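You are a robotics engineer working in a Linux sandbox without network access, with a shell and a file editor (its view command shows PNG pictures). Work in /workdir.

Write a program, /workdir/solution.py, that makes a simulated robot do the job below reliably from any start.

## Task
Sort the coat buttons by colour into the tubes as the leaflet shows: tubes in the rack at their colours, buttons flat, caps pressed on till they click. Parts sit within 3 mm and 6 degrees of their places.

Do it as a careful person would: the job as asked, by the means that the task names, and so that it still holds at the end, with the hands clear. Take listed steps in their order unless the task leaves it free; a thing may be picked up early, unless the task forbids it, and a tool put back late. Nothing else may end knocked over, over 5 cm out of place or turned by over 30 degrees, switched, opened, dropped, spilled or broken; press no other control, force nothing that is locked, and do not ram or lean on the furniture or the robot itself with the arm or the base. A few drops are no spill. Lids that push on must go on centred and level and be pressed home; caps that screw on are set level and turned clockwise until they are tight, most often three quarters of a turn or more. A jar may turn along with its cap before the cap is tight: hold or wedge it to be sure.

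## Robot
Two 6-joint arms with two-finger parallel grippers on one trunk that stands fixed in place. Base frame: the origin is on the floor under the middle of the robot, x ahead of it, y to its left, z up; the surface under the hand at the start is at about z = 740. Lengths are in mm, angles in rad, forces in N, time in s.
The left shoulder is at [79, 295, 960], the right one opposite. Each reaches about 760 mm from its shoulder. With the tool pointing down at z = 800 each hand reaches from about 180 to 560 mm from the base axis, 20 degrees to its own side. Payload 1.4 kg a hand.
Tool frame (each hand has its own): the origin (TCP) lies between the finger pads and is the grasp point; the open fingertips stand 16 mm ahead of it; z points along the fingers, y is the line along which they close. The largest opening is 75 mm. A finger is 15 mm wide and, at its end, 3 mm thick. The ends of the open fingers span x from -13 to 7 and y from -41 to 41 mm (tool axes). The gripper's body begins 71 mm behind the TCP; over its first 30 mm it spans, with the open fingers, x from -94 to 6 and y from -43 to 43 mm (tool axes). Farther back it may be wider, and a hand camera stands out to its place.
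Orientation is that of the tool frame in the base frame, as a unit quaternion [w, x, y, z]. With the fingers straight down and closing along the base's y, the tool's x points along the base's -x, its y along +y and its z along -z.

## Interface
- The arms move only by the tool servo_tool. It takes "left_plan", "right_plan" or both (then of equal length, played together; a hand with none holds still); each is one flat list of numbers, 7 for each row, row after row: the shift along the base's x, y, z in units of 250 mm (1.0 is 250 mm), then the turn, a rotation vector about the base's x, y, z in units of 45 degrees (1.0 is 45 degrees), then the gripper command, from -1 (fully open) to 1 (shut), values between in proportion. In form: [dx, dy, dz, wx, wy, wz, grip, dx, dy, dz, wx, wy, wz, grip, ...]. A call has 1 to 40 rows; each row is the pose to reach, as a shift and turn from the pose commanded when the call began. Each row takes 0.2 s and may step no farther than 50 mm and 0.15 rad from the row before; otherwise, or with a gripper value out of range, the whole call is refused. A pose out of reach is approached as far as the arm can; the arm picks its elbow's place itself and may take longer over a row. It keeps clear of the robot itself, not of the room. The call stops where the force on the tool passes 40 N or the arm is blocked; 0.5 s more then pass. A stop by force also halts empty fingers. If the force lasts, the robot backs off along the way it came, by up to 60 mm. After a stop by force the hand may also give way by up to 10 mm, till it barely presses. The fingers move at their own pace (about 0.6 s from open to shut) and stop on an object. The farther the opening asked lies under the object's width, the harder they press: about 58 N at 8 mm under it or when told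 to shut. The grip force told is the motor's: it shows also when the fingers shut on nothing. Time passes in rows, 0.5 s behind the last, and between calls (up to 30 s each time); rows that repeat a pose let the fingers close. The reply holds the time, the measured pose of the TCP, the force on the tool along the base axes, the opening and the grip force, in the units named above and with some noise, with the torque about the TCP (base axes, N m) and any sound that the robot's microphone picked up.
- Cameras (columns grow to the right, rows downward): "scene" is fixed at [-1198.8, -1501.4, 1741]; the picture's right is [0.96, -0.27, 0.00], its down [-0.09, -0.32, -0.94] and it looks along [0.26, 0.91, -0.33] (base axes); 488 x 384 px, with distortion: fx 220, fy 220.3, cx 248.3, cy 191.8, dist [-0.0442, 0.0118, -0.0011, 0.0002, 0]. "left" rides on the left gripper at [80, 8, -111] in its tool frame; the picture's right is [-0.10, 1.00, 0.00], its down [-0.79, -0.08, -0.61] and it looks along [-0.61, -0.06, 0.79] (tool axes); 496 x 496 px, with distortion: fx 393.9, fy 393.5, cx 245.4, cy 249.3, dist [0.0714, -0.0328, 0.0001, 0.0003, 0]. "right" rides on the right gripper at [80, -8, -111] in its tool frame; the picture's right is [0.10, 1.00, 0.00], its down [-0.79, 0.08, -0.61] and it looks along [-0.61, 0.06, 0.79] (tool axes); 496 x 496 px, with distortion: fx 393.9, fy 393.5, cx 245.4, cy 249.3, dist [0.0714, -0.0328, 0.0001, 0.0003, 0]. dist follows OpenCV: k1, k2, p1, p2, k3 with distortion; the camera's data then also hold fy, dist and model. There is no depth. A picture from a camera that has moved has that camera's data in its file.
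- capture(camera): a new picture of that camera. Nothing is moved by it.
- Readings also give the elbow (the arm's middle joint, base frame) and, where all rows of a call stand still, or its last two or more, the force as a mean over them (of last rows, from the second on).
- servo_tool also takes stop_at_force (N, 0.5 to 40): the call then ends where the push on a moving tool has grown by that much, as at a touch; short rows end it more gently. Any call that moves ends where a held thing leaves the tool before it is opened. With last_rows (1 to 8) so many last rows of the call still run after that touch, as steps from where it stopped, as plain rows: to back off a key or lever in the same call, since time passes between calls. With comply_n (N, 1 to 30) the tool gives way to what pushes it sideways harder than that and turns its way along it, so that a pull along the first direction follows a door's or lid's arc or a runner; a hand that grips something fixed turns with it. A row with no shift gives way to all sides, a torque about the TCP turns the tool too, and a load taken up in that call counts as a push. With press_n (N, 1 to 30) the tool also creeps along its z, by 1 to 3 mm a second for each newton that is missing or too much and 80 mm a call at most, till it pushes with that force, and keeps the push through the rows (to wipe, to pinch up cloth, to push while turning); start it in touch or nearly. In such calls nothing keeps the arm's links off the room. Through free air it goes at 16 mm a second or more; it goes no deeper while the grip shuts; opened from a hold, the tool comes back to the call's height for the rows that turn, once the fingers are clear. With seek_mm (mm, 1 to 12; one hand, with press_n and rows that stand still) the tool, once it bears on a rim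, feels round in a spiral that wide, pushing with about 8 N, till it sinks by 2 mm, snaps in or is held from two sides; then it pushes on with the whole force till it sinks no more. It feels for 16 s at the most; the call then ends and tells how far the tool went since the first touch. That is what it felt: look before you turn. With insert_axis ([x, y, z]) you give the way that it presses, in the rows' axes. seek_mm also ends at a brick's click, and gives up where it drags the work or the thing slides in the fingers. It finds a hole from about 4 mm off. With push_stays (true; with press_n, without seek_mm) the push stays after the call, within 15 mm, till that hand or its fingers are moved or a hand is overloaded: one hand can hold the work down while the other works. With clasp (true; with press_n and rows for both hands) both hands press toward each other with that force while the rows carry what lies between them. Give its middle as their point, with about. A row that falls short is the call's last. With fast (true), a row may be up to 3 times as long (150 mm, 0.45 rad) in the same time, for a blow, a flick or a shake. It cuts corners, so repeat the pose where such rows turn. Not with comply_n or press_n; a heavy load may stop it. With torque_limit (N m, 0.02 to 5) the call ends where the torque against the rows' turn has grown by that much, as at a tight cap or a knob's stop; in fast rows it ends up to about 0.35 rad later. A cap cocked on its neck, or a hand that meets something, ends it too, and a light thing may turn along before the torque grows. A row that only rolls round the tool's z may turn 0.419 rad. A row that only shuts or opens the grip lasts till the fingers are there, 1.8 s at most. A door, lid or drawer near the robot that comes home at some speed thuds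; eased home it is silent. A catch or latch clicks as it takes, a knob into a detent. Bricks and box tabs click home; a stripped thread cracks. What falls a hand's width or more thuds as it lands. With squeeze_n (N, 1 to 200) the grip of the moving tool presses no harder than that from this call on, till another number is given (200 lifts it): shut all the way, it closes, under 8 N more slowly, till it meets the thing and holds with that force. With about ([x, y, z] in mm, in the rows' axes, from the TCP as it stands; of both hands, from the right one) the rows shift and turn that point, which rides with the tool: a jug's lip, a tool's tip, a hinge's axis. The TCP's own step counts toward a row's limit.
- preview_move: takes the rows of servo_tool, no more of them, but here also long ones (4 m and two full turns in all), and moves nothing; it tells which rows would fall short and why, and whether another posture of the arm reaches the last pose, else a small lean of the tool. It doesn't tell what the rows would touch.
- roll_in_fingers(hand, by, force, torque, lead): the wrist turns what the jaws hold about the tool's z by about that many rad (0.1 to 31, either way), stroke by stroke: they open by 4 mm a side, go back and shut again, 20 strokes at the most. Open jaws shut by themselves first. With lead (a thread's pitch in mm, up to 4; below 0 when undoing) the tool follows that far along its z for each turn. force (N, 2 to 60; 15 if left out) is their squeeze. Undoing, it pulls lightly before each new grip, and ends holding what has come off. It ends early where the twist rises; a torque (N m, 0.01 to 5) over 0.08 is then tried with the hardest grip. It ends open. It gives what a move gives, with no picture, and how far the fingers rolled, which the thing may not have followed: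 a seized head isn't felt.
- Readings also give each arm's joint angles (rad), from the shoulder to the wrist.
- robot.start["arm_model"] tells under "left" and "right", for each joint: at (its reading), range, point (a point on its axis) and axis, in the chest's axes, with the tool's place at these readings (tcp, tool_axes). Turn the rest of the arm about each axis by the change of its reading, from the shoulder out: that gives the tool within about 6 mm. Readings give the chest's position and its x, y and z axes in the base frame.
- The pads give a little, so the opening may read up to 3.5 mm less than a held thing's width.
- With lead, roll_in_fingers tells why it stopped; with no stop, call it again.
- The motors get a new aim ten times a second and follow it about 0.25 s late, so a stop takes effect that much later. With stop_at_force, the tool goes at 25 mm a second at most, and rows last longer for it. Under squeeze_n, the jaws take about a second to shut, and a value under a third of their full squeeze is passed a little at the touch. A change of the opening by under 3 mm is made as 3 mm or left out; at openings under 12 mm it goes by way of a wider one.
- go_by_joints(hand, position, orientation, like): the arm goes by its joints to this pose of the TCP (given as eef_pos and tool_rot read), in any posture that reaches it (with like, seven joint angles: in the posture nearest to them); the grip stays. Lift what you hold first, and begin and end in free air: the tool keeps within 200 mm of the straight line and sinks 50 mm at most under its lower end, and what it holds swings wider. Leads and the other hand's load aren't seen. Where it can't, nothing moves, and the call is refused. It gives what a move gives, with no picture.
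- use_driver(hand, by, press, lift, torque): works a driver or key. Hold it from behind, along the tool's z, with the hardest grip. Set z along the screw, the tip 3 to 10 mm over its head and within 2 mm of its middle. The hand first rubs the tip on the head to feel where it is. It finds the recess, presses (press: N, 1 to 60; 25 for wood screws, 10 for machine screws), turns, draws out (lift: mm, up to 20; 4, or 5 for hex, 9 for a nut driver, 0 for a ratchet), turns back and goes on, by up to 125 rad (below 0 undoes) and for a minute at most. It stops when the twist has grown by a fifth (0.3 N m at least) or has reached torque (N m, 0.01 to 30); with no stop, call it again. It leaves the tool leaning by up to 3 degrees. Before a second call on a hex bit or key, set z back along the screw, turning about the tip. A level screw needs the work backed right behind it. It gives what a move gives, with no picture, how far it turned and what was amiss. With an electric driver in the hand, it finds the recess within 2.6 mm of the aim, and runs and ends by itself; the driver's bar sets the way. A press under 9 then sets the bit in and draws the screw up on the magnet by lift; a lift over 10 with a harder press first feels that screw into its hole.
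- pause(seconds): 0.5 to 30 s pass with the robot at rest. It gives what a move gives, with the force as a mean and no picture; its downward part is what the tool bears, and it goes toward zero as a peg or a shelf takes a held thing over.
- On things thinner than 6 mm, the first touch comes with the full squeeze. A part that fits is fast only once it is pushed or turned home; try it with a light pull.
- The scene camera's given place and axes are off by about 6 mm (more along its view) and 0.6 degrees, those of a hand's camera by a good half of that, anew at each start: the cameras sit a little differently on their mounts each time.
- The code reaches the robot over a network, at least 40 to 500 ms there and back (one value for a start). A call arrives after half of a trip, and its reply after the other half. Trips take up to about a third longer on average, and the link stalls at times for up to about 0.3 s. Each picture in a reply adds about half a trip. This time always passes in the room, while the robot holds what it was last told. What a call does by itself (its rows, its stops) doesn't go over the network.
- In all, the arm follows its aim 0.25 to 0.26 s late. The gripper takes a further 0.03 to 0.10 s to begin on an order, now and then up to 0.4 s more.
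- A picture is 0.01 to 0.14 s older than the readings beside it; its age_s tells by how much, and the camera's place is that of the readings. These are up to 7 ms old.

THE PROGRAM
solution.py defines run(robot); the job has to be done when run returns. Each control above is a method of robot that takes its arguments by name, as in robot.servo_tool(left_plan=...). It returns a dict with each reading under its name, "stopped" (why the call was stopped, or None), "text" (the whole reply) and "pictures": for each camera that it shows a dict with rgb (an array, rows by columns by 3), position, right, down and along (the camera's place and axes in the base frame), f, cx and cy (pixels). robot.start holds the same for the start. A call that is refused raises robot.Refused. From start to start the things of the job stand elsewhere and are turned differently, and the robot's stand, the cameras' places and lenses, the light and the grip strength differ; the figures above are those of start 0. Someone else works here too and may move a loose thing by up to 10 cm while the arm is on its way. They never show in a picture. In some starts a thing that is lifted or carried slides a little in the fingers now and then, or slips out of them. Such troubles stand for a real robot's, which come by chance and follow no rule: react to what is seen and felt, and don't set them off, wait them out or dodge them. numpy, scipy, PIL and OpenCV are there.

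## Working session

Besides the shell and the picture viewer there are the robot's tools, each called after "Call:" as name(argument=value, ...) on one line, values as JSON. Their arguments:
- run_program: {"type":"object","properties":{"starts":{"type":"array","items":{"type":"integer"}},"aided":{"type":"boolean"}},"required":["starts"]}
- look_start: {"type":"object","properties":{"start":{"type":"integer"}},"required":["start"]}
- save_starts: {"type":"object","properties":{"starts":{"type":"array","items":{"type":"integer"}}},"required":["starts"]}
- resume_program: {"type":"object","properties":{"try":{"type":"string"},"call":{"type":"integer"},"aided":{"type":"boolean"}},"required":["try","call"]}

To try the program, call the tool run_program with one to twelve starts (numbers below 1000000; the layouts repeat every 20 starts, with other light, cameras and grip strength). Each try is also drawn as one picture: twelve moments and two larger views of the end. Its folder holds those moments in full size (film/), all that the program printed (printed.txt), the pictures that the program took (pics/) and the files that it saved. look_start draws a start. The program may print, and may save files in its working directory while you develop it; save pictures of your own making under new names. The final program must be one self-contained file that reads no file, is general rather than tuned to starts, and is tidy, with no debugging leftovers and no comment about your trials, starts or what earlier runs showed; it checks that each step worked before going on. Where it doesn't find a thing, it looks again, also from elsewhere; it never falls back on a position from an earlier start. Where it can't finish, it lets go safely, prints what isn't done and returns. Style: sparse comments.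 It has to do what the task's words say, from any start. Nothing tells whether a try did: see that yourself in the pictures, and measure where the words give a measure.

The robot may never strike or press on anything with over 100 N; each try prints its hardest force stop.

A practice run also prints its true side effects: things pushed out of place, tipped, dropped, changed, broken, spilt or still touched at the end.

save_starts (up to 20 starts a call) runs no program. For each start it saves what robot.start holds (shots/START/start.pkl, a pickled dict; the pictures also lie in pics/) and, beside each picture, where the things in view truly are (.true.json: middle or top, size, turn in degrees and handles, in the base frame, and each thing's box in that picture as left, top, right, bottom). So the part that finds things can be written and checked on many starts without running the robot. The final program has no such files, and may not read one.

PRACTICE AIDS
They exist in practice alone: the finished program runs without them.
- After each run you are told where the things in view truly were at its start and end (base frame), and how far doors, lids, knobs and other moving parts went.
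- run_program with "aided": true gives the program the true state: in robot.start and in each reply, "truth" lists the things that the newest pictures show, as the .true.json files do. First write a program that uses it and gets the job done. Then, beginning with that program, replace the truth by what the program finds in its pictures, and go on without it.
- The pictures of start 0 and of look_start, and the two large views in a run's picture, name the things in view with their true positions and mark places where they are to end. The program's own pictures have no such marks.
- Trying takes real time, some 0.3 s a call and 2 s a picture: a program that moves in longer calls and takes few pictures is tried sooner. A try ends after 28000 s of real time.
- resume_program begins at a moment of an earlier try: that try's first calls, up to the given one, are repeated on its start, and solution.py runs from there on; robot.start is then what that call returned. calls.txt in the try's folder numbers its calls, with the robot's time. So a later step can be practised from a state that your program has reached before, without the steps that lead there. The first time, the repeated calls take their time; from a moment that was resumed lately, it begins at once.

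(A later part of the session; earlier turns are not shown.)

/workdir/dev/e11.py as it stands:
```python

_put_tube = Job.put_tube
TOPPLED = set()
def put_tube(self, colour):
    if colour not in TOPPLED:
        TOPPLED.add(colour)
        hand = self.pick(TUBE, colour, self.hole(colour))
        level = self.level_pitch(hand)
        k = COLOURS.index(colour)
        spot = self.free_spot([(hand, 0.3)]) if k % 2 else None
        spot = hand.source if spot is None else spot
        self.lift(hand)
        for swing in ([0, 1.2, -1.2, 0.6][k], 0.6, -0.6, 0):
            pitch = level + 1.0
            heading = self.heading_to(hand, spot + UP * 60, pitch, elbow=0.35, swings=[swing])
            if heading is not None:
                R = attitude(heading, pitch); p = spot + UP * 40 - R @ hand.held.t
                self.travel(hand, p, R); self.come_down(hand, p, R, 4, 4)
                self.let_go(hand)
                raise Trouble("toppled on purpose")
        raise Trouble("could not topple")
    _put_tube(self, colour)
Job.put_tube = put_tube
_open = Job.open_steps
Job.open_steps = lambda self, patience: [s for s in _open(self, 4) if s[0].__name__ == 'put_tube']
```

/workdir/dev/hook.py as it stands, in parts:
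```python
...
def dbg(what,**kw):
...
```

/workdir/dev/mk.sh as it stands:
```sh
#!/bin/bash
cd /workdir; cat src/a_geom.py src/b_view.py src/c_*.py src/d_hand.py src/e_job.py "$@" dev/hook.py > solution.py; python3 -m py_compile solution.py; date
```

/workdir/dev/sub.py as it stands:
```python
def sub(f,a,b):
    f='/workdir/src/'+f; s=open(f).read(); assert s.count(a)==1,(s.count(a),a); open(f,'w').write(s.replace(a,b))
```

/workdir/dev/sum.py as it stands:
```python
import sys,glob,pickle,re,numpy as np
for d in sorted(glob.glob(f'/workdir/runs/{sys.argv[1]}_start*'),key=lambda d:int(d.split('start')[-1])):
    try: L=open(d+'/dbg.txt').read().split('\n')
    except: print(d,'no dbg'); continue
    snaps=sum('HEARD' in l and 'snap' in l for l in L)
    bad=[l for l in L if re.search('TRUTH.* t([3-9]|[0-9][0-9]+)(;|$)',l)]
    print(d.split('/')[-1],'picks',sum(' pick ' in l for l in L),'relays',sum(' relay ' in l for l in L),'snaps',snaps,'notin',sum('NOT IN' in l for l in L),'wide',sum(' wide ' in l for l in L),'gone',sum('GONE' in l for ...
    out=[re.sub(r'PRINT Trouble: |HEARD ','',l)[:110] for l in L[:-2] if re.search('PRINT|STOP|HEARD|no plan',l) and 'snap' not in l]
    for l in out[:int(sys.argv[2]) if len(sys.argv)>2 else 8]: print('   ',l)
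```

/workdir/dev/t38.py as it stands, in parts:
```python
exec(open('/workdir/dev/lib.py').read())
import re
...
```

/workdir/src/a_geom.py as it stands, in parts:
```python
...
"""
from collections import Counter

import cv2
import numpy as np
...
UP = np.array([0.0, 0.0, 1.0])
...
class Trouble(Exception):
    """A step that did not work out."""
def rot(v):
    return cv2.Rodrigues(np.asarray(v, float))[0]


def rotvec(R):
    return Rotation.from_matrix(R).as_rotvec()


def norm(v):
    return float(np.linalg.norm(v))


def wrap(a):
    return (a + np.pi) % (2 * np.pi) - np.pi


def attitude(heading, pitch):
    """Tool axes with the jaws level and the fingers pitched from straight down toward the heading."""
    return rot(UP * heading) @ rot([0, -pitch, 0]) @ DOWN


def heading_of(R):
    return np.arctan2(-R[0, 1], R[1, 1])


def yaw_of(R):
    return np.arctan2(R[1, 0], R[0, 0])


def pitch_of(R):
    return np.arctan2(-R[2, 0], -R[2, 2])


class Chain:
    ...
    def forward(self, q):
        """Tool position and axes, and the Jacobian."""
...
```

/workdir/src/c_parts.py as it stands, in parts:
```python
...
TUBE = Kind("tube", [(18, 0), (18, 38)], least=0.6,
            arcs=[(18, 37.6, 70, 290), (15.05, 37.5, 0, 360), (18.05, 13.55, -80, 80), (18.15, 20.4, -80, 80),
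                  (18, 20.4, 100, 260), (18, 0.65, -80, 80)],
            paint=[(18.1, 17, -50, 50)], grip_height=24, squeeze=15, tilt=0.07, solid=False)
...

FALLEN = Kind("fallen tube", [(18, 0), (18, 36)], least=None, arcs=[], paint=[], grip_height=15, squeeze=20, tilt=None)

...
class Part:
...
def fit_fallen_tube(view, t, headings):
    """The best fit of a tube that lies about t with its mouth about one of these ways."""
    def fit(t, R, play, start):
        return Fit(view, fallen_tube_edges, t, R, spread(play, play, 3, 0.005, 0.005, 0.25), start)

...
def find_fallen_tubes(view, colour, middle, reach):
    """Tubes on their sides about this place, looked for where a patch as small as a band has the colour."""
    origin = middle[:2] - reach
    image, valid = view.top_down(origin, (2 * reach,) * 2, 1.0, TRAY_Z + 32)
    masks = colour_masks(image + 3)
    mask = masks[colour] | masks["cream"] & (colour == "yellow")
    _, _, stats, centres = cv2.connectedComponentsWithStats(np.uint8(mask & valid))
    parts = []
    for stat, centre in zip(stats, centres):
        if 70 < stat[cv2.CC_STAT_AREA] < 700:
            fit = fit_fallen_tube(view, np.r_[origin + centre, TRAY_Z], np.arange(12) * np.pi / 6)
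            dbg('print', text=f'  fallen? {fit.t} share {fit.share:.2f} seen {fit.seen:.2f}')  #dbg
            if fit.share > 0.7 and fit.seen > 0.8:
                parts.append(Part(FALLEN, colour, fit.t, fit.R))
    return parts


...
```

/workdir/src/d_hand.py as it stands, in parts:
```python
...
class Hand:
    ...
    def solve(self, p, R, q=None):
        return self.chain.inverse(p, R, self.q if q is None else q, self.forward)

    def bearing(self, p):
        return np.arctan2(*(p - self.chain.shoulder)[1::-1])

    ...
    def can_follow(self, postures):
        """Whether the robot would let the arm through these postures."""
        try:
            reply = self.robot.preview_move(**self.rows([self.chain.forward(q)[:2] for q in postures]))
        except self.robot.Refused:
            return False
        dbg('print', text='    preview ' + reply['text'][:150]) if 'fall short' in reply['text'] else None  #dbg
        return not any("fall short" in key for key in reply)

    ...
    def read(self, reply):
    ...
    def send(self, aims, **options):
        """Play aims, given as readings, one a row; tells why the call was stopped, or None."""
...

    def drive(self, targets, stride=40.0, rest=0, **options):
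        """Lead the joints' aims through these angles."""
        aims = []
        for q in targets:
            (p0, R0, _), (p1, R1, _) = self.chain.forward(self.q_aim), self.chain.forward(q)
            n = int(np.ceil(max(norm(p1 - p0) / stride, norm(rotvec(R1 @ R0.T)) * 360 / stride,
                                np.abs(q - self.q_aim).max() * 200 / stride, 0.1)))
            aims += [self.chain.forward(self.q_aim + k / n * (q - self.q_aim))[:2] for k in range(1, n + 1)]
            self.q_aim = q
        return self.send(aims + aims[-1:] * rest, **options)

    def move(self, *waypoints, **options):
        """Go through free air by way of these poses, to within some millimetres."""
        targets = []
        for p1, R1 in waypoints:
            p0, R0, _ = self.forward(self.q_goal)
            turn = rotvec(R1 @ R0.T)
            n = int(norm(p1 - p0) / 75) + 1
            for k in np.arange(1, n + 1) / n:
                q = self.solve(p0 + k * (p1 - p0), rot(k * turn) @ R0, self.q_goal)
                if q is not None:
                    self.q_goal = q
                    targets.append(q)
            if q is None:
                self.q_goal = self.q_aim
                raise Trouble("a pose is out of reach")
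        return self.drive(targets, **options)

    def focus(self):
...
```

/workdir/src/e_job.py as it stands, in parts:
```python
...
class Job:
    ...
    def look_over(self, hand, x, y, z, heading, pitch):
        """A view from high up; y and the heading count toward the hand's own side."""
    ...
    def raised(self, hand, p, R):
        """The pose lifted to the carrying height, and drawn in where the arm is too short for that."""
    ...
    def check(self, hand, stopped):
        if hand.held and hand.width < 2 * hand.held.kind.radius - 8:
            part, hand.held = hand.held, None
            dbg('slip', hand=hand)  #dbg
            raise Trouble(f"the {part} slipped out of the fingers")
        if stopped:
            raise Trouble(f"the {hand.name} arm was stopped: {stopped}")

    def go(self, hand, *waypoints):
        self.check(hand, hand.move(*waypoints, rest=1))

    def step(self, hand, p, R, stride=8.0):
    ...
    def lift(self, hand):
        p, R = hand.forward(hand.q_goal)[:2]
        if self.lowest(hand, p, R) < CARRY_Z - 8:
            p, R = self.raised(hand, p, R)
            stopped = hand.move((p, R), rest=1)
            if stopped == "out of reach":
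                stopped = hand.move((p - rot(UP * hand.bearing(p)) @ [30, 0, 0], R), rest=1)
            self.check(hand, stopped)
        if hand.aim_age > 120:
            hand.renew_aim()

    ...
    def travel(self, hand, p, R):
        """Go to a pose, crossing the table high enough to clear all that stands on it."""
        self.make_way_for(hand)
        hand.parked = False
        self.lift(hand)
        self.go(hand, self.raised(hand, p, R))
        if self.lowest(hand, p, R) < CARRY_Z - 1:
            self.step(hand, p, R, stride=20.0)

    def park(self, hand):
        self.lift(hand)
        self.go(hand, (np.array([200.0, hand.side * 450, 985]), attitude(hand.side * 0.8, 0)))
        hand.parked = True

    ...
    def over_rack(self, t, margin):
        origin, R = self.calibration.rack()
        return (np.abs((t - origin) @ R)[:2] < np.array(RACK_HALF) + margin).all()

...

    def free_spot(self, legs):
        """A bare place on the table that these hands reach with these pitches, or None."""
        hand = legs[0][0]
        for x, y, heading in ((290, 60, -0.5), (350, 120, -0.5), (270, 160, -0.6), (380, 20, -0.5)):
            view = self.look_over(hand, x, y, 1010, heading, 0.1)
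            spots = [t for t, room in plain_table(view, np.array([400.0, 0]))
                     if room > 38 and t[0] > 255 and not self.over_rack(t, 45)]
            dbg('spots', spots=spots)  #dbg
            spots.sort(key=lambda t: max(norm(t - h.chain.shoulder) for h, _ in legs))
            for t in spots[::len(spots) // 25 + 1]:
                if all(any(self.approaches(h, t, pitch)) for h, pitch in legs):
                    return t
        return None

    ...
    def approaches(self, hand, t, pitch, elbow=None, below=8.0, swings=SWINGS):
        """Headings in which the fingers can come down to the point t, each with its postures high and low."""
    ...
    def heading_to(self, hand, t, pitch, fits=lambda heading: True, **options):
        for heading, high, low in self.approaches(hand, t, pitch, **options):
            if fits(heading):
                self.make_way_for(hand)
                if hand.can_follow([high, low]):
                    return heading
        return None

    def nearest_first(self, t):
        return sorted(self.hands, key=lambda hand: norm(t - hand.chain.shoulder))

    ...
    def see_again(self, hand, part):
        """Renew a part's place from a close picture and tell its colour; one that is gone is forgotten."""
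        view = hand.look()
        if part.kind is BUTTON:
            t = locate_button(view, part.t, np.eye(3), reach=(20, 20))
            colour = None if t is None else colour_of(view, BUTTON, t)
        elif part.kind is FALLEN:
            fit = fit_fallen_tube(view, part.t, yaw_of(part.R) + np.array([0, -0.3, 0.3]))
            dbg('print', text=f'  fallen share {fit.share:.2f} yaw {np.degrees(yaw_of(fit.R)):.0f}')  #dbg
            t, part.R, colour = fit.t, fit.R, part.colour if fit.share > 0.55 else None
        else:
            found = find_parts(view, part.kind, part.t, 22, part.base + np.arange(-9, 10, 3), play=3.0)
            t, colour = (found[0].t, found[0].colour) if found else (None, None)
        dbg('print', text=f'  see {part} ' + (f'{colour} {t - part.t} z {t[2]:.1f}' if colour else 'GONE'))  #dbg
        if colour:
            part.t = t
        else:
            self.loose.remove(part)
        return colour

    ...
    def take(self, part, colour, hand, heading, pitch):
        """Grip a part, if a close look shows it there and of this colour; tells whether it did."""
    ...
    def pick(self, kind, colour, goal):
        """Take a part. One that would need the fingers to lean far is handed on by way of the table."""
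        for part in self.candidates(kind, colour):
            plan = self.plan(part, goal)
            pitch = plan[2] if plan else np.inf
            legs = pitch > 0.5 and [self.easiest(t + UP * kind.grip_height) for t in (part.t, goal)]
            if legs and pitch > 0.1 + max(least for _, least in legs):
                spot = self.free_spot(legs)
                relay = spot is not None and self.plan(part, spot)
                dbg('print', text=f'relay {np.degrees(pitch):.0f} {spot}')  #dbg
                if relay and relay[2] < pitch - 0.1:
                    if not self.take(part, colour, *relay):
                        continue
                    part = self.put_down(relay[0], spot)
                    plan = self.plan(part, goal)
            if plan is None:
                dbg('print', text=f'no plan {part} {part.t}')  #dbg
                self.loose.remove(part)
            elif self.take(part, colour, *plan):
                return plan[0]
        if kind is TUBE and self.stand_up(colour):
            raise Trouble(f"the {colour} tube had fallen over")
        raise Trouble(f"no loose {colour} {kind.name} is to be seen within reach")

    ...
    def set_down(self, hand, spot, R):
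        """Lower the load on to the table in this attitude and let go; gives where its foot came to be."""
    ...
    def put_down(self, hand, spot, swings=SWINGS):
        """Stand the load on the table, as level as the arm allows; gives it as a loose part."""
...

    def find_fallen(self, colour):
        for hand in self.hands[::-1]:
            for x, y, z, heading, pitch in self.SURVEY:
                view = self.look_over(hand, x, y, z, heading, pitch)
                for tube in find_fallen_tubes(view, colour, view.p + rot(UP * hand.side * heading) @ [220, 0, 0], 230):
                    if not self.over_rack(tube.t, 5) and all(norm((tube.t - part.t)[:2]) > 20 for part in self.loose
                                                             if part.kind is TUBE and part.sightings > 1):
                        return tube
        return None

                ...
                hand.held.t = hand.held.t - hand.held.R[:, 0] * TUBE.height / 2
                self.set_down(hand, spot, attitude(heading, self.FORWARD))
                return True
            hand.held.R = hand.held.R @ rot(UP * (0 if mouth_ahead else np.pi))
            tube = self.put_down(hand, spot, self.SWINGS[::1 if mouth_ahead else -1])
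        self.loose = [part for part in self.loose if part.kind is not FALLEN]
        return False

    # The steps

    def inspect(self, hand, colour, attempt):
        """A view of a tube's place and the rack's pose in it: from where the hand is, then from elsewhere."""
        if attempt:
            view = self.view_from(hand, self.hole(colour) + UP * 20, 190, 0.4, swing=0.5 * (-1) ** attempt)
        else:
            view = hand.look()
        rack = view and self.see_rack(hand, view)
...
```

```bash
cd /workdir && cp -r src dev/src_029 && cat dev/sub.py && cat > /tmp/ed1.py <<'EOF'
import sys; sys.path.insert(0,'/workdir/dev')
from sub import sub
sub('src/d_hand.py','''        """Whether the robot would let the arm through these postures."""
        try:
''','''        """Whether the robot would let the arm through these postures."""
        if np.abs(postures[0] - self.q_aim)[[0, 5]].sum() > 2.5:
            postures = [(self.q_aim + postures[0]) / 2] + postures
        try:
''')
sub('src/d_hand.py','''    def move(self, *waypoints, **options):
        """Go through free air by way of these poses, to within some millimetres."""
        targets = []
        for p1, R1 in waypoints:
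            p0, R0, _ = self.forward(self.q_goal)
            turn = rotvec(R1 @ R0.T)
            n = int(norm(p1 - p0) / 75) + 1
            for k in np.arange(1, n + 1) / n:
                q = self.solve(p0 + k * (p1 - p0), rot(k * turn) @ R0, self.q_goal)
                if q is not None:
                    self.q_goal = q
                    targets.append(q)
            if q is None:
                self.q_goal = self.q_aim
                raise Trouble("a pose is out of reach")
        return self.drive(targets, **options)
''','''    def angles(self, p, R):
        """Heading and pitch, the heading counted from the arm's bearing so that the wrist turns the free way."""
        return np.array([self.bearing(p) + wrap(heading_of(R) - self.bearing(p)), pitch_of(R)])

    def move(self, p, R):
        """Go straight through free air to this pose, to within some millimetres."""
        p0, R0, _ = self.forward(self.q_goal)
        first, last = self.angles(p0, R0), self.angles(p, R)
        n = int(max(norm(p - p0) / 75, norm(last - first))) + 1
        targets = []
        for k in np.arange(1, n + 1) / n:
            q = self.solve(p0 + k * (p - p0), attitude(*first + k * (last - first)) if k < 1 else R, self.q_goal)
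            if q is not None:
                self.q_goal = q
                targets.append(q)
        if q is None:
            self.q_goal = self.q_aim
            raise Trouble("a pose is out of reach")
        return self.drive(targets, rest=1)
''')
sub('src/d_hand.py','''    def drive(self, targets, stride=40.0, rest=0, **options):''','''    def drive(self, targets, stride=40.0, rest=0):''')
sub('src/d_hand.py','''        return self.send(aims + aims[-1:] * rest, **options)''','''        return self.send(aims + aims[-1:] * rest)''')
sub('src/e_job.py','''    def go(self, hand, *waypoints):
        self.check(hand, hand.move(*waypoints, rest=1))
''','''    def go(self, hand, p, R):
        self.check(hand, hand.move(p, R))
''')
sub('src/e_job.py','''hand.move((p, R), rest=1)''','''hand.move(p, R)''')
sub('src/e_job.py','''hand.move((p - rot(UP * hand.bearing(p)) @ [30, 0, 0], R), rest=1)''','''hand.move(p - rot(UP * hand.bearing(p)) @ [30, 0, 0], R)''')
sub('src/e_job.py','''self.go(hand, self.raised(hand, p, R))''','''self.go(hand, *self.raised(hand, p, R))''')
sub('src/e_job.py','''self.go(hand, (np.array([200.0, hand.side * 450, 985]), attitude(hand.side * 0.8, 0)))''','''self.go(hand, np.array([200.0, hand.side * 450, 985]), attitude(hand.side * 0.8, 0))''')
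sub('src/e_job.py','''    def free_spot(self, legs):''','''    def free_spot(self, legs, elbow=None):''')
sub('src/e_job.py','''if all(any(self.approaches(h, t, pitch)) for h, pitch in legs):''','''if all(any(self.approaches(h, t + UP * 5, pitch, elbow)) for h, pitch in legs):''') if 0 else sub('src/e_job.py','''if all(any(self.approaches(h, t, pitch)) for h, pitch in legs):''','''if all(any(self.approaches(h, t, pitch, elbow)) for h, pitch in legs):''')
sub('src/e_job.py','''            fit = fit_fallen_tube(view, part.t, yaw_of(part.R) + np.array([0, -0.3, 0.3]))
''','''            fit = max((fit_fallen_tube(view, part.t + rolled * part.R[:, 1], yaw_of(part.R) + np.array([0, -0.3, 0.3]))
                       for rolled in (0, -14, 14, -28, 28)), key=lambda fit: fit.count)
''')
sub('src/c_parts.py','grip_height=15, squeeze=20, tilt=None','grip_height=11, squeeze=20, tilt=None')
sub('src/c_parts.py','if fit.share > 0.7 and fit.seen > 0.8:','if fit.share > 0.63 and fit.seen > 0.7:')
s=open('/workdir/src/e_job.py').read()
a=s.index('    def find_fallen(self, colour):'); b=s.index('    # The steps')
s=s[:a]+'''    def fallen_tubes(self, colour):
        for hand in self.hands[::-1]:
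            for x, y, z, heading, pitch in self.SURVEY:
                view = self.look_over(hand, x, y, z, heading, pitch)
                upright = [part.t for part in self.loose if part.kind is TUBE and part.sightings > 1]
                for tube in find_fallen_tubes(view, colour, view.p + rot(UP * hand.side * heading) @ [220, 0, 0], 230):
                    if not self.over_rack(tube.t, 5) and all(norm((tube.t - t)[:2]) > 20 for t in upright):
                        yield tube

    def plan_fallen(self, tube):
        """A grip across the tube: one from which it can be tipped up, else any."""
        middle = tube.t + UP * FALLEN.grip_height
        grips = [(self.BACK, 0), (self.FORWARD, np.pi)] + [(pitch, turn) for pitch in self.PITCHES for turn in (0, np.pi)]
        for pitch, turn in grips:
            for hand in self.nearest_first(middle):
                swing = wrap(yaw_of(tube.R) + turn - hand.bearing(middle))
                heading = self.heading_to(hand, middle, pitch, elbow=0.5, swings=[swing] * (abs(swing) < 2))
                if heading is not None:
                    return hand, heading, pitch
        return None

    def stand_up(self, tube):
        """Tip a fallen tube on to its foot by swinging the fingers; if need be, move it to a better place first."""
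        self.loose = [part for part in self.loose if part.kind is not FALLEN] + [tube]
        for _ in range(5):
            plan = tube in self.loose and self.plan_fallen(tube)
            if not plan:
                break
            hand, heading, pitch = plan
            spot = self.free_spot([(hand, self.BACK), (hand, self.FORWARD)], elbow=0.5)
            spot = tube.t if spot is None else spot
            dbg('print', text=f'stand up {tube.t} yaw {np.degrees(yaw_of(tube.R)):.0f} spot {spot}')  #dbg
            if not self.take(tube, tube.colour, *plan):
                continue
            self.lift(hand)
            mouth_ahead = np.cos(yaw_of(tube.R) - heading) > 0
            first, last = (self.BACK, self.FORWARD) if mouth_ahead else (self.FORWARD, self.BACK)
            hand.held.R = hand.held.R @ rot(UP * (0 if mouth_ahead else np.pi))
            heading = self.heading_to(hand, spot + UP * 15, last, elbow=0.35)
            if pitch == first and heading is not None:
                hand.held.t = hand.held.t - hand.held.R[:, 0] * TUBE.height / 2
                self.set_down(hand, spot, attitude(heading, last))
                return True
            swings = [way[0] - hand.bearing(spot) for way in self.approaches(hand, spot, first, elbow=0.55)]
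            tube = self.put_down(hand, spot, swings or self.SWINGS)
        return False

'''+s[b:]
open('/workdir/src/e_job.py','w').write(s)
sub('src/e_job.py','''        if kind is TUBE and self.stand_up(colour):''','''        if kind is TUBE and any(self.stand_up(tube) for tube in islice(self.fallen_tubes(colour), 3)):''')
sub('src/a_geom.py','from collections import Counter\n','from collections import Counter\nfrom itertools import islice\n')
EOF
python3 /tmp/ed1.py && grep -n "\.move(\|self\.go(" src/*.py dev/e1[01].py && dev/mk.sh dev/e11.py
```

```text
def sub(f,a,b):
    f='/workdir/src/'+f; s=open(f).read(); assert s.count(a)==1,(s.count(a),a); open(f,'w').write(s.replace(a,b))Traceback (most recent call last):
  File "/tmp/ed1.py", line 3, in <module>
    sub('src/d_hand.py','''        """Whether the robot would let the arm through these postures."""
    ~~~^^^^^^^^^^^^^^^^^^^^^^^^^^^^^^^^^^^^^^^^^^^^^^^^^^^^^^^^^^^^^^^^^^^^^^^^^^^^^^^^^^^^^^^^^^^^^
            try:
            ^^^^
    ...<3 lines>...
            try:
            ^^^^
    ''')
    ^^^^
  File "/workdir/dev/sub.py", line 2, in sub
    f='/workdir/src/'+f; s=open(f).read(); assert s.count(a)==1,(s.count(a),a); open(f,'w').write(s.replace(a,b))
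                           ~~~~^^^
FileNotFoundError: [Errno 2] No such file or directory: '/workdir/src/src/d_hand.py'
```

```bash
cd /workdir && sed -i "s#sub('src/#sub('#g" /tmp/ed1.py && python3 /tmp/ed1.py && grep -n "\.move(\|self\.go(" src/*.py dev/e1[01].py && dev/mk.sh dev/e11.py
```

```text
src/e_job.py:137:        self.check(hand, hand.move(p, R))
src/e_job.py:146:            stopped = hand.move(p, R)
src/e_job.py:148:                stopped = hand.move(p - rot(UP * hand.bearing(p)) @ [30, 0, 0], R)
src/e_job.py:163:        self.go(hand, *self.raised(hand, p, R))
src/e_job.py:169:        self.go(hand, np.array([200.0, hand.side * 450, 985]), attitude(hand.side * 0.8, 0))
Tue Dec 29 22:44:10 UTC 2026
```

Call:
run_program(starts=[23,28,25], aided=true)

```text
start 23: the program crashed; ended at 187 s after 143 calls; force stops 0; side effects: none; picture: runs/030_start23/film.png
truly, at the start (base frame, mm): tube rack middle [326.0, -89.0, 752.0], turned 161.0 degrees; blue-banded tube middle [466.0, -366.0, 763.0], turned -100.0 degrees; coat button middle [358.0, 197.0, 747.0], turned -37.0 degrees; coat button middle [444.0, 141.0, 747.0], turned -88.0 degrees; coat button middle [298.0, 89.0, 747.0], turned -89.0 degrees; yellow-banded tube middle [324.0, -340.0, 763.0], turned -100.0 degrees; coat button middle [478.0, 197.0, 747.0], turned -46.0 degrees; coat button middle [329.0, 142.0, 747.0], turned -50.0 degrees; coat button middle [416.0, 83.0, 747.0], turned -10.0 degrees; pink-banded tube middle [537.0, -379.0, 763.0], turned -100.0 degrees; coat button middle [304.0, 200.0, 747.0], turned -36.0 degrees; coat button middle [385.0, 143.0, 747.0], turned -46.0 degrees; coat button middle [469.0, 84.0, 747.0], turned -48.0 degrees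; cream-banded tube middle [395.0, -353.0, 763.0], turned -100.0 degrees; coat button middle [420.0, 197.0, 747.0], turned -70.0 degrees; coat button middle [357.0, 84.0, 747.0], turned -91.0 degrees
truly, at the end (base frame, mm): tube rack middle [326.0, -89.0, 752.0], turned 161.0 degrees; blue-banded tube middle [422.0, -389.0, 762.0], turned -65.0 degrees; coat button middle [444.0, 141.0, 747.0], turned -88.0 degrees; yellow-banded tube middle [324.0, -340.0, 763.0], turned -100.0 degrees; coat button middle [478.0, 197.0, 747.0], turned -46.0 degrees; coat button middle [416.0, 83.0, 747.0], turned -10.0 degrees; pink-banded tube middle [537.0, -379.0, 763.0], turned -100.0 degrees; coat button middle [469.0, 84.0, 747.0], turned -48.0 degrees; cream-banded tube middle [395.0, -353.0, 763.0], turned -100.0 degrees; tube cap middle [382.0, -423.0, 751.0], turned -100.0 degrees; tube cap middle [524.0, -449.0, 751.0], turned -100.0 degrees; tube cap middle [311.0, -410.0, 751.0], turned -100.0 degrees; tube cap middle [453.0, -436.0, 751.0], turned -100.0 degrees; tube tray middle [424.0, -395.0, 746.0], turned -100.0 degrees; coat button tray middle [387.0, 142.0, 746.0], turned -92.0 degrees
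Traceback (most recent call last):
  File "solution.py", line 1760, in run
    try: _run(REC)
         ~~~~^^^^^
  File "solution.py", line 1693, in run
    Job(robot).run()
    ~~~~~~~~~~~~~~^^
  File "solution.py", line 1686, in run
    self.failures[step] = 0 if self.attempt(self.take_step, *step) else self.failures[step] + 1
                               ~~~~~~~~~~~~^^^^^^^^^^^^^^^^^^^^^^^
  File "solution.py", line 1659, in attempt
    step(*arguments)
    ~~~~^^^^^^^^^^^^
  File "solution.py", line 1672, in take_step
    step(colour)
    ~~~~^^^^^^^^
  File "solution.py", line 1715, in put_tube
    _put_tube(self, colour)
    ~~~~~~~~~^^^^^^^^^^^^^^
  File "solution.py", line 1530, in put_tube
    hand = self.pick(TUBE, colour, self.hole(colour))
  File "solution.py", line 1335, in pick
    if kind is TUBE and any(self.stand_up(tube) for tube in islice(self.fallen_tubes(colour), 3)):
                        ~~~^^^^^^^^^^^^^^^^^^^^^^^^^^^^^^^^^^^^^^^^^^^^^^^^^^^^^^^^^^^^^^^^^^^^^^
  File "solution.py", line 1335, in <genexpr>
    if kind is TUBE and any(self.stand_up(tube) for tube in islice(self.fallen_tubes(colour), 3)):
                            ~~~~~~~~~~~~~^^^^^^
  File "solution.py", line 1494, in stand_up
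    plan = tube in self.loose and self.plan_fallen(tube)
                                  ~~~~~~~~~~~~~~~~^^^^^^
  File "solution.py", line 1485, in plan_fallen
    heading = self.heading_to(hand, middle, pitch, elbow=0.5, swings=[swing] * (abs(swing) < 2))
                                                                     ~~~~~~~~^~~~~~~~~~~~~~~~~~
TypeError: can't multiply sequence by non-int of type 'numpy.bool'

start 28: the program crashed; ended at 346 s after 219 calls; force stops 0; side effects: none; picture: runs/030_start28/film.png
truly, at the start (base frame, mm): tube rack middle [345.0, 8.0, 752.0], turned 170.0 degrees; blue-banded tube middle [466.0, -174.0, 763.0], turned -82.0 degrees; coat button middle [323.0, 337.0, 747.0], turned -37.0 degrees; coat button middle [410.0, 281.0, 747.0], turned -88.0 degrees; yellow-banded tube middle [324.0, -194.0, 763.0], turned -82.0 degrees; coat button middle [443.0, 338.0, 747.0], turned -45.0 degrees; coat button middle [294.0, 282.0, 747.0], turned -50.0 degrees; coat button middle [382.0, 224.0, 747.0], turned -9.0 degrees; coat button middle [351.0, 283.0, 747.0], turned -46.0 degrees; coat button middle [435.0, 225.0, 747.0], turned -47.0 degrees; cream-banded tube middle [395.0, -184.0, 763.0], turned -82.0 degrees; coat button middle [385.0, 338.0, 747.0], turned -70.0 degrees; coat button middle [323.0, 224.0, 747.0], turned -91.0 degrees; tube cap middle [405.0, -254.0, 751.0], turned -82.0 degrees; tube cap middle [548.0, -234.0, 751.0], turned -82.0 degrees; tube cap middle [334.0, -265.0, 751.0], turned -82.0 degrees
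truly, at the end (base frame, mm): tube rack middle [345.0, 8.0, 752.0], turned 170.0 degrees; blue-banded tube middle [441.0, -16.0, 771.0], turned -63.0 degrees; yellow-banded tube middle [330.0, -130.0, 758.0], turned 8.0 degrees; pink-banded tube middle [537.0, -163.0, 763.0], turned -82.0 degrees; cream-banded tube middle [395.0, -184.0, 763.0], turned -82.0 degrees; tube cap middle [405.0, -254.0, 751.0], turned -82.0 degrees; tube cap middle [548.0, -234.0, 751.0], turned -82.0 degrees; tube cap middle [334.0, -265.0, 751.0], turned -82.0 degrees; tube cap middle [476.0, -244.0, 751.0], turned -82.0 degrees; tube tray middle [436.0, -214.0, 746.0], turned -82.0 degrees; coat button tray middle [352.0, 282.0, 746.0], turned -92.0 degrees
Traceback (most recent call last):
  File "solution.py", line 1760, in run
    try: _run(REC)
         ~~~~^^^^^
  File "solution.py", line 1693, in run
    Job(robot).run()
    ~~~~~~~~~~~~~~^^
  File "solution.py", line 1686, in run
    self.failures[step] = 0 if self.attempt(self.take_step, *step) else self.failures[step] + 1
                               ~~~~~~~~~~~~^^^^^^^^^^^^^^^^^^^^^^^
  File "solution.py", line 1659, in attempt
    step(*arguments)
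    ~~~~^^^^^^^^^^^^
  File "solution.py", line 1672, in take_step
    step(colour)
    ~~~~^^^^^^^^
  File "solution.py", line 1715, in put_tube
    _put_tube(self, colour)
    ~~~~~~~~~^^^^^^^^^^^^^^
  File "solution.py", line 1530, in put_tube
    hand = self.pick(TUBE, colour, self.hole(colour))
  File "solution.py", line 1335, in pick
    if kind is TUBE and any(self.stand_up(tube) for tube in islice(self.fallen_tubes(colour), 3)):
                        ~~~^^^^^^^^^^^^^^^^^^^^^^^^^^^^^^^^^^^^^^^^^^^^^^^^^^^^^^^^^^^^^^^^^^^^^^
  File "solution.py", line 1335, in <genexpr>
    if kind is TUBE and any(self.stand_up(tube) for tube in islice(self.fallen_tubes(colour), 3)):
                            ~~~~~~~~~~~~~^^^^^^
  File "solution.py", line 1494, in stand_up
    plan = tube in self.loose and self.plan_fallen(tube)
                                  ~~~~~~~~~~~~~~~~^^^^^^
  File "solution.py", line 1485, in plan_fallen
    heading = self.heading_to(hand, middle, pitch, elbow=0.5, swings=[swing] * (abs(swing) < 2))
                                                                     ~~~~~~~~^~~~~~~~~~~~~~~~~~
TypeError: can't multiply sequence by non-int of type 'numpy.bool'

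start 25: the program crashed; ended at 495 s after 376 calls; force stops 0; side effects: none; picture: runs/030_start25/film.png
truly, at the start (base frame, mm): tube rack middle [437.0, 3.0, 752.0], turned -81.0 degrees; blue-banded tube middle [393.0, -262.0, 763.0], turned -107.0 degrees; coat button middle [339.0, 330.0, 747.0], turned -29.0 degrees; coat button middle [432.0, 286.0, 747.0], turned -80.0 degrees; coat button middle [294.0, 214.0, 747.0], turned -81.0 degrees; yellow-banded tube middle [255.0, -219.0, 763.0], turned -107.0 degrees; coat button middle [457.0, 346.0, 747.0], turned -38.0 degrees; coat button middle [317.0, 271.0, 747.0], turned -42.0 degrees; coat button middle [412.0, 225.0, 747.0], turned -2.0 degrees; pink-banded tube middle [461.0, -284.0, 763.0], turned -107.0 degrees; coat button middle [373.0, 280.0, 747.0], turned -38.0 degrees; coat button middle [465.0, 233.0, 747.0], turned -40.0 degrees; cream-banded tube middle [324.0, -241.0, 763.0], turned -107.0 degrees; coat button middle [400.0, 339.0, 747.0], turned -62.0 degrees; coat button middle [353.0, 217.0, 747.0], turned -83.0 degrees; tube cap middle [303.0, -309.0, 751.0], turned -107.0 degrees
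truly, at the end (base frame, mm): tube rack middle [436.0, 3.0, 752.0], turned -81.0 degrees; blue-banded tube middle [427.0, 103.0, 771.0], turned -50.0 degrees; yellow-banded tube middle [437.0, 37.0, 771.0], turned -112.0 degrees; pink-banded tube middle [447.0, -28.0, 771.0], turned -75.0 degrees; cream-banded tube middle [398.0, -154.0, 758.0], turned 170.0 degrees; tube cap middle [303.0, -309.0, 751.0], turned -107.0 degrees; tube cap middle [440.0, -352.0, 751.0], turned -107.0 degrees; tube cap middle [234.0, -287.0, 751.0], turned -107.0 degrees; tube cap middle [371.0, -330.0, 751.0], turned -107.0 degrees; tube tray middle [348.0, -286.0, 746.0], turned -107.0 degrees; coat button tray middle [375.0, 279.0, 746.0], turned -84.0 degrees; leaflet middle [642.0, 40.0, 873.0], turned -90.0 degrees
Traceback (most recent call last):
  File "solution.py", line 1760, in run
    try: _run(REC)
         ~~~~^^^^^
  File "solution.py", line 1693, in run
    Job(robot).run()
    ~~~~~~~~~~~~~~^^
  File "solution.py", line 1686, in run
    self.failures[step] = 0 if self.attempt(self.take_step, *step) else self.failures[step] + 1
                               ~~~~~~~~~~~~^^^^^^^^^^^^^^^^^^^^^^^
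  File "solution.py", line 1659, in attempt
    step(*arguments)
    ~~~~^^^^^^^^^^^^
  File "solution.py", line 1672, in take_step
    step(colour)
    ~~~~^^^^^^^^
  File "solution.py", line 1715, in put_tube
    _put_tube(self, colour)
    ~~~~~~~~~^^^^^^^^^^^^^^
  File "solution.py", line 1530, in put_tube
    hand = self.pick(TUBE, colour, self.hole(colour))
  File "solution.py", line 1335, in pick
    if kind is TUBE and any(self.stand_up(tube) for tube in islice(self.fallen_tubes(colour), 3)):
                        ~~~^^^^^^^^^^^^^^^^^^^^^^^^^^^^^^^^^^^^^^^^^^^^^^^^^^^^^^^^^^^^^^^^^^^^^^
  File "solution.py", line 1335, in <genexpr>
    if kind is TUBE and any(self.stand_up(tube) for tube in islice(self.fallen_tubes(colour), 3)):
                            ~~~~~~~~~~~~~^^^^^^
  File "solution.py", line 1494, in stand_up
    plan = tube in self.loose and self.plan_fallen(tube)
                                  ~~~~~~~~~~~~~~~~^^^^^^
  File "solution.py", line 1485, in plan_fallen
    heading = self.heading_to(hand, middle, pitch, elbow=0.5, swings=[swing] * (abs(swing) < 2))
                                                                     ~~~~~~~~^~~~~~~~~~~~~~~~~~
TypeError: can't multiply sequence by non-int of type 'numpy.bool'
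```

```bash
cd /workdir && python3 - <<'EOF'
import sys; sys.path.insert(0,'/workdir/dev')
from sub import sub
sub('e_job.py','''                heading = self.heading_to(hand, middle, pitch, elbow=0.5, swings=[swing] * (abs(swing) < 2))
''','''                heading = self.heading_to(hand, middle, pitch, elbow=0.5, swings=[swing]) if abs(swing) < 2 else None
''')
EOF
dev/mk.sh dev/e11.py; python3 dev/sum.py 030 12; for s in 28 25; do echo == $s; grep -E "stand up|fallen|grip miss|pick " runs/030_start$s/dbg.txt | cut -c1-130 | head -40; done
```

```text
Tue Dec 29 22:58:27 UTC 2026
030_start23 picks 1 relays 0 snaps 0 notin 0 wide 0 gone 0 tilted 0 [143]   fallen? [553.4 -54.4 745.6] share 0.35 seen 1.00
    [87] toppled on purpose
030_start25 picks 7 relays 0 snaps 0 notin 0 wide 0 gone 0 tilted 0 [376]   fallen? [616.8  46.2 744.0] share 0.43 seen 0.82
    [84] could not topple
    [163] could not topple
    [238] could not topple
    [312] toppled on purpose
030_start28 picks 4 relays 0 snaps 0 notin 0 wide 0 gone 0 tilted 0 [219]   fallen? [ 346.2 -130.0  743.6] share 0.76 seen 1.00
    [73] could not topple
    [157] toppled on purpose
== 28
[60] pick blue tube right pitch 9 swing 0.0
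[72]   grip miss [ 2.4  0.2 -1.1] width 35.1
[93] pick blue tube right pitch 9 swing 0.0
[103]   grip miss [-0.4  0.2 -2.0] width 35.1
[139] pick yellow tube right pitch 2 swing 0.0
[149]   grip miss [-1.0  1.3 -2.2] width 35.1
[159] pick cream tube right pitch 2 swing 0.0
[217]   fallen? [ 383.6 -193.0  744.2] share 0.19 seen 0.80
[217]   fallen? [ 336.5 -134.5  743.9] share 0.37 seen 1.00
[219]   fallen? [ 393.8 -189.7  744.0] share 0.22 seen 1.00
[219]   fallen? [ 413.2 -180.9  744.4] share 0.59 seen 1.00
[219]   fallen? [ 346.2 -130.0  743.6] share 0.76 seen 1.00
== 25
[72] pick blue tube right pitch 21 swing 0.0
[83]   grip miss [-0.5  0.4 -1.0] width 35.3
[106] pick blue tube left pitch 5 swing 0.0
[123]   grip miss [ 1.0 -0.3 -0.3] width 35.3
[149] pick yellow tube right pitch 14 swing 0.6
[159]   grip miss [-1.6 -0.1 -1.7] width 35.3
[184] pick yellow tube left pitch 11 swing 0.0
[194]   grip miss [-2.2 -0.6 -0.1] width 35.0
[226] pick pink tube right pitch 9 swing 0.0
[237]   grip miss [ 2.4 -0.5 -1.1] width 35.3
[260] pick pink tube right pitch 9 swing 0.0
[270]   grip miss [-0.3  0.1 -2.0] width 35.3
[295] pick cream tube right pitch 5 swing 0.0
[304]   grip miss [-0.6 -0.2 -0.5] width 31.9
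[366]   fallen? [ 435.5 -343.0  744.2] share 0.43 seen 0.53
[366]   fallen? [441.6 -91.4 744.5] share 0.39 seen 0.79
[368]   fallen? [ 441.9 -345.1  744.3] share 0.35 seen 1.00
[368]   fallen? [453.1 -92.1 744.6] share 0.42 seen 1.00
[370]   fallen? [ 447.2 -347.9  745.3] share 0.36 seen 1.00
[372]   fallen? [ 446.7 -347.4  744.6] share 0.30 seen 1.00
[372]   fallen? [ 460.5 -103.8  743.7] share 0.46 seen 0.88
[374]   fallen? [ 361.7 -337.0  744.2] share 0.39 seen 0.87
[374]   fallen? [379.5 -24.6 744.5] share 0.22 seen 0.78
[376]   fallen? [ 408.0 -152.2  744.7] share 0.83 seen 0.85
[376]   fallen? [457.3 -92.2 744.9] share 0.40 seen 1.00
[376]   fallen? [398.1  -8.2 744.8] share 0.26 seen 1.00
[376]   fallen? [452.3 -28.9 741.0] share 0.46 seen 1.00
[376]   fallen? [437.7   9.2 746.1] share 0.36 seen 1.00
[376]   fallen? [616.8  46.2 744.0] share 0.43 seen 0.82
```

Call:
run_program(starts=[23,28,25], aided=true)

```text
start 23: the program ran to its end; ended at 1004 s after 787 calls; force stops 0; side effects: none; picture: runs/031_start23/film.png
truly, at the start (base frame, mm): tube rack middle [326.0, -89.0, 752.0], turned 161.0 degrees; blue-banded tube middle [466.0, -366.0, 763.0], turned -100.0 degrees; coat button middle [358.0, 197.0, 747.0], turned -37.0 degrees; coat button middle [444.0, 141.0, 747.0], turned -88.0 degrees; coat button middle [298.0, 89.0, 747.0], turned -89.0 degrees; yellow-banded tube middle [324.0, -340.0, 763.0], turned -100.0 degrees; coat button middle [478.0, 197.0, 747.0], turned -46.0 degrees; coat button middle [329.0, 142.0, 747.0], turned -50.0 degrees; coat button middle [416.0, 83.0, 747.0], turned -10.0 degrees; pink-banded tube middle [537.0, -379.0, 763.0], turned -100.0 degrees; coat button middle [304.0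, 200.0, 747.0], turned -36.0 degrees; coat button middle [385.0, 143.0, 747.0], turned -46.0 degrees; coat button middle [469.0, 84.0, 747.0], turned -48.0 degrees; cream-banded tube middle [395.0, -353.0, 763.0], turned -100.0 degrees; coat button middle [420.0, 197.0, 747.0], turned -70.0 degrees; coat button middle [357.0, 84.0, 747.0], turned -91.0 degrees
truly, at the end (base frame, mm): tube rack middle [326.0, -89.0, 752.0], turned 161.0 degrees; blue-banded tube middle [418.0, -127.0, 771.0], turned -42.0 degrees; coat button middle [358.0, 197.0, 747.0], turned -37.0 degrees; coat button middle [444.0, 141.0, 747.0], turned -88.0 degrees; coat button middle [298.0, 89.0, 747.0], turned -89.0 degrees; yellow-banded tube middle [355.0, -106.0, 771.0], turned 157.0 degrees; coat button middle [478.0, 197.0, 747.0], turned -46.0 degrees; coat button middle [329.0, 142.0, 747.0], turned -50.0 degrees; coat button middle [416.0, 83.0, 747.0], turned -10.0 degrees; pink-banded tube middle [417.0, -401.0, 762.0], turned -150.0 degrees; coat button middle [385.0, 143.0, 747.0], turned -46.0 degrees; coat button middle [469.0, 84.0, 747.0], turned -48.0 degrees; cream-banded tube middle [231.0, -62.0, 771.0], turned -45.0 degrees; coat button middle [420.0, 197.0, 747.0], turned -70.0 degrees; coat button middle [357.0, 84.0, 747.0], turned -91.0 degrees; tube cap middle [390.0, -430.0, 751.0], turned -101.0 degrees

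start 28: the program ran to its end; ended at 1409 s after 800 calls; force stops 0; side effects: none; picture: runs/031_start28/film.png
truly, at the start (base frame, mm): tube rack middle [345.0, 8.0, 752.0], turned 170.0 degrees; blue-banded tube middle [466.0, -174.0, 763.0], turned -82.0 degrees; coat button middle [323.0, 337.0, 747.0], turned -37.0 degrees; coat button middle [410.0, 281.0, 747.0], turned -88.0 degrees; yellow-banded tube middle [324.0, -194.0, 763.0], turned -82.0 degrees; coat button middle [443.0, 338.0, 747.0], turned -45.0 degrees; coat button middle [294.0, 282.0, 747.0], turned -50.0 degrees; coat button middle [382.0, 224.0, 747.0], turned -9.0 degrees; coat button middle [351.0, 283.0, 747.0], turned -46.0 degrees; coat button middle [435.0, 225.0, 747.0], turned -47.0 degrees; cream-banded tube middle [395.0, -184.0, 763.0], turned -82.0 degrees; coat button middle [385.0, 338.0, 747.0], turned -70.0 degrees; coat button middle [323.0, 224.0, 747.0], turned -91.0 degrees; tube cap middle [405.0, -254.0, 751.0], turned -82.0 degrees; tube cap middle [548.0, -234.0, 751.0], turned -82.0 degrees; tube cap middle [334.0, -265.0, 751.0], turned -82.0 degrees
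truly, at the end (base frame, mm): tube rack middle [343.0, 7.0, 752.0], turned 170.0 degrees; blue-banded tube middle [439.0, -16.0, 771.0], turned -65.0 degrees; yellow-banded tube middle [375.0, -5.0, 771.0], turned 114.0 degrees; coat button middle [382.0, 224.0, 747.0], turned -9.0 degrees; pink-banded tube middle [309.0, 7.0, 771.0], turned -51.0 degrees; coat button middle [435.0, 225.0, 747.0], turned -47.0 degrees; cream-banded tube middle [295.0, -134.0, 758.0], turned -22.0 degrees; tube cap middle [406.0, -258.0, 751.0], turned -81.0 degrees; tube cap middle [549.0, -235.0, 751.0], turned -81.0 degrees; tube cap middle [335.0, -269.0, 751.0], turned -81.0 degrees; tube cap middle [477.0, -246.0, 751.0], turned -81.0 degrees; tube tray middle [436.0, -218.0, 746.0], turned -81.0 degrees; coat button tray middle [352.0, 282.0, 746.0], turned -92.0 degrees

start 25: the program ran to its end; ended at 802 s after 558 calls; force stops 0; side effects: none; picture: runs/031_start25/film.png
truly, at the start (base frame, mm): tube rack middle [437.0, 3.0, 752.0], turned -81.0 degrees; blue-banded tube middle [393.0, -262.0, 763.0], turned -107.0 degrees; coat button middle [339.0, 330.0, 747.0], turned -29.0 degrees; coat button middle [432.0, 286.0, 747.0], turned -80.0 degrees; coat button middle [294.0, 214.0, 747.0], turned -81.0 degrees; yellow-banded tube middle [255.0, -219.0, 763.0], turned -107.0 degrees; coat button middle [457.0, 346.0, 747.0], turned -38.0 degrees; coat button middle [317.0, 271.0, 747.0], turned -42.0 degrees; coat button middle [412.0, 225.0, 747.0], turned -2.0 degrees; pink-banded tube middle [461.0, -284.0, 763.0], turned -107.0 degrees; coat button middle [373.0, 280.0, 747.0], turned -38.0 degrees; coat button middle [465.0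, 233.0, 747.0], turned -40.0 degrees; cream-banded tube middle [324.0, -241.0, 763.0], turned -107.0 degrees; coat button middle [400.0, 339.0, 747.0], turned -62.0 degrees; coat button middle [353.0, 217.0, 747.0], turned -83.0 degrees; tube cap middle [303.0, -309.0, 751.0], turned -107.0 degrees
truly, at the end (base frame, mm): tube rack middle [436.0, 4.0, 752.0], turned -81.0 degrees; blue-banded tube middle [426.0, 102.0, 771.0], turned -52.0 degrees; coat button middle [432.0, 286.0, 747.0], turned -80.0 degrees; yellow-banded tube middle [437.0, 37.0, 771.0], turned -109.0 degrees; coat button middle [412.0, 225.0, 747.0], turned -2.0 degrees; pink-banded tube middle [447.0, -28.0, 771.0], turned -74.0 degrees; coat button middle [465.0, 233.0, 747.0], turned -40.0 degrees; cream-banded tube middle [381.0, -150.0, 758.0], turned 167.0 degrees; coat button middle [353.0, 217.0, 747.0], turned -83.0 degrees; tube cap middle [303.0, -309.0, 751.0], turned -107.0 degrees; tube cap middle [440.0, -352.0, 751.0], turned -107.0 degrees; tube cap middle [234.0, -287.0, 751.0], turned -107.0 degrees; tube cap middle [371.0, -330.0, 751.0], turned -107.0 degrees; coat button tray middle [375.0, 279.0, 746.0], turned -84.0 degrees; tube tray middle [348.0, -286.0, 746.0], turned -107.0 degrees; leaflet middle [642.0, 40.0, 873.0], turned -90.0 degrees
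```

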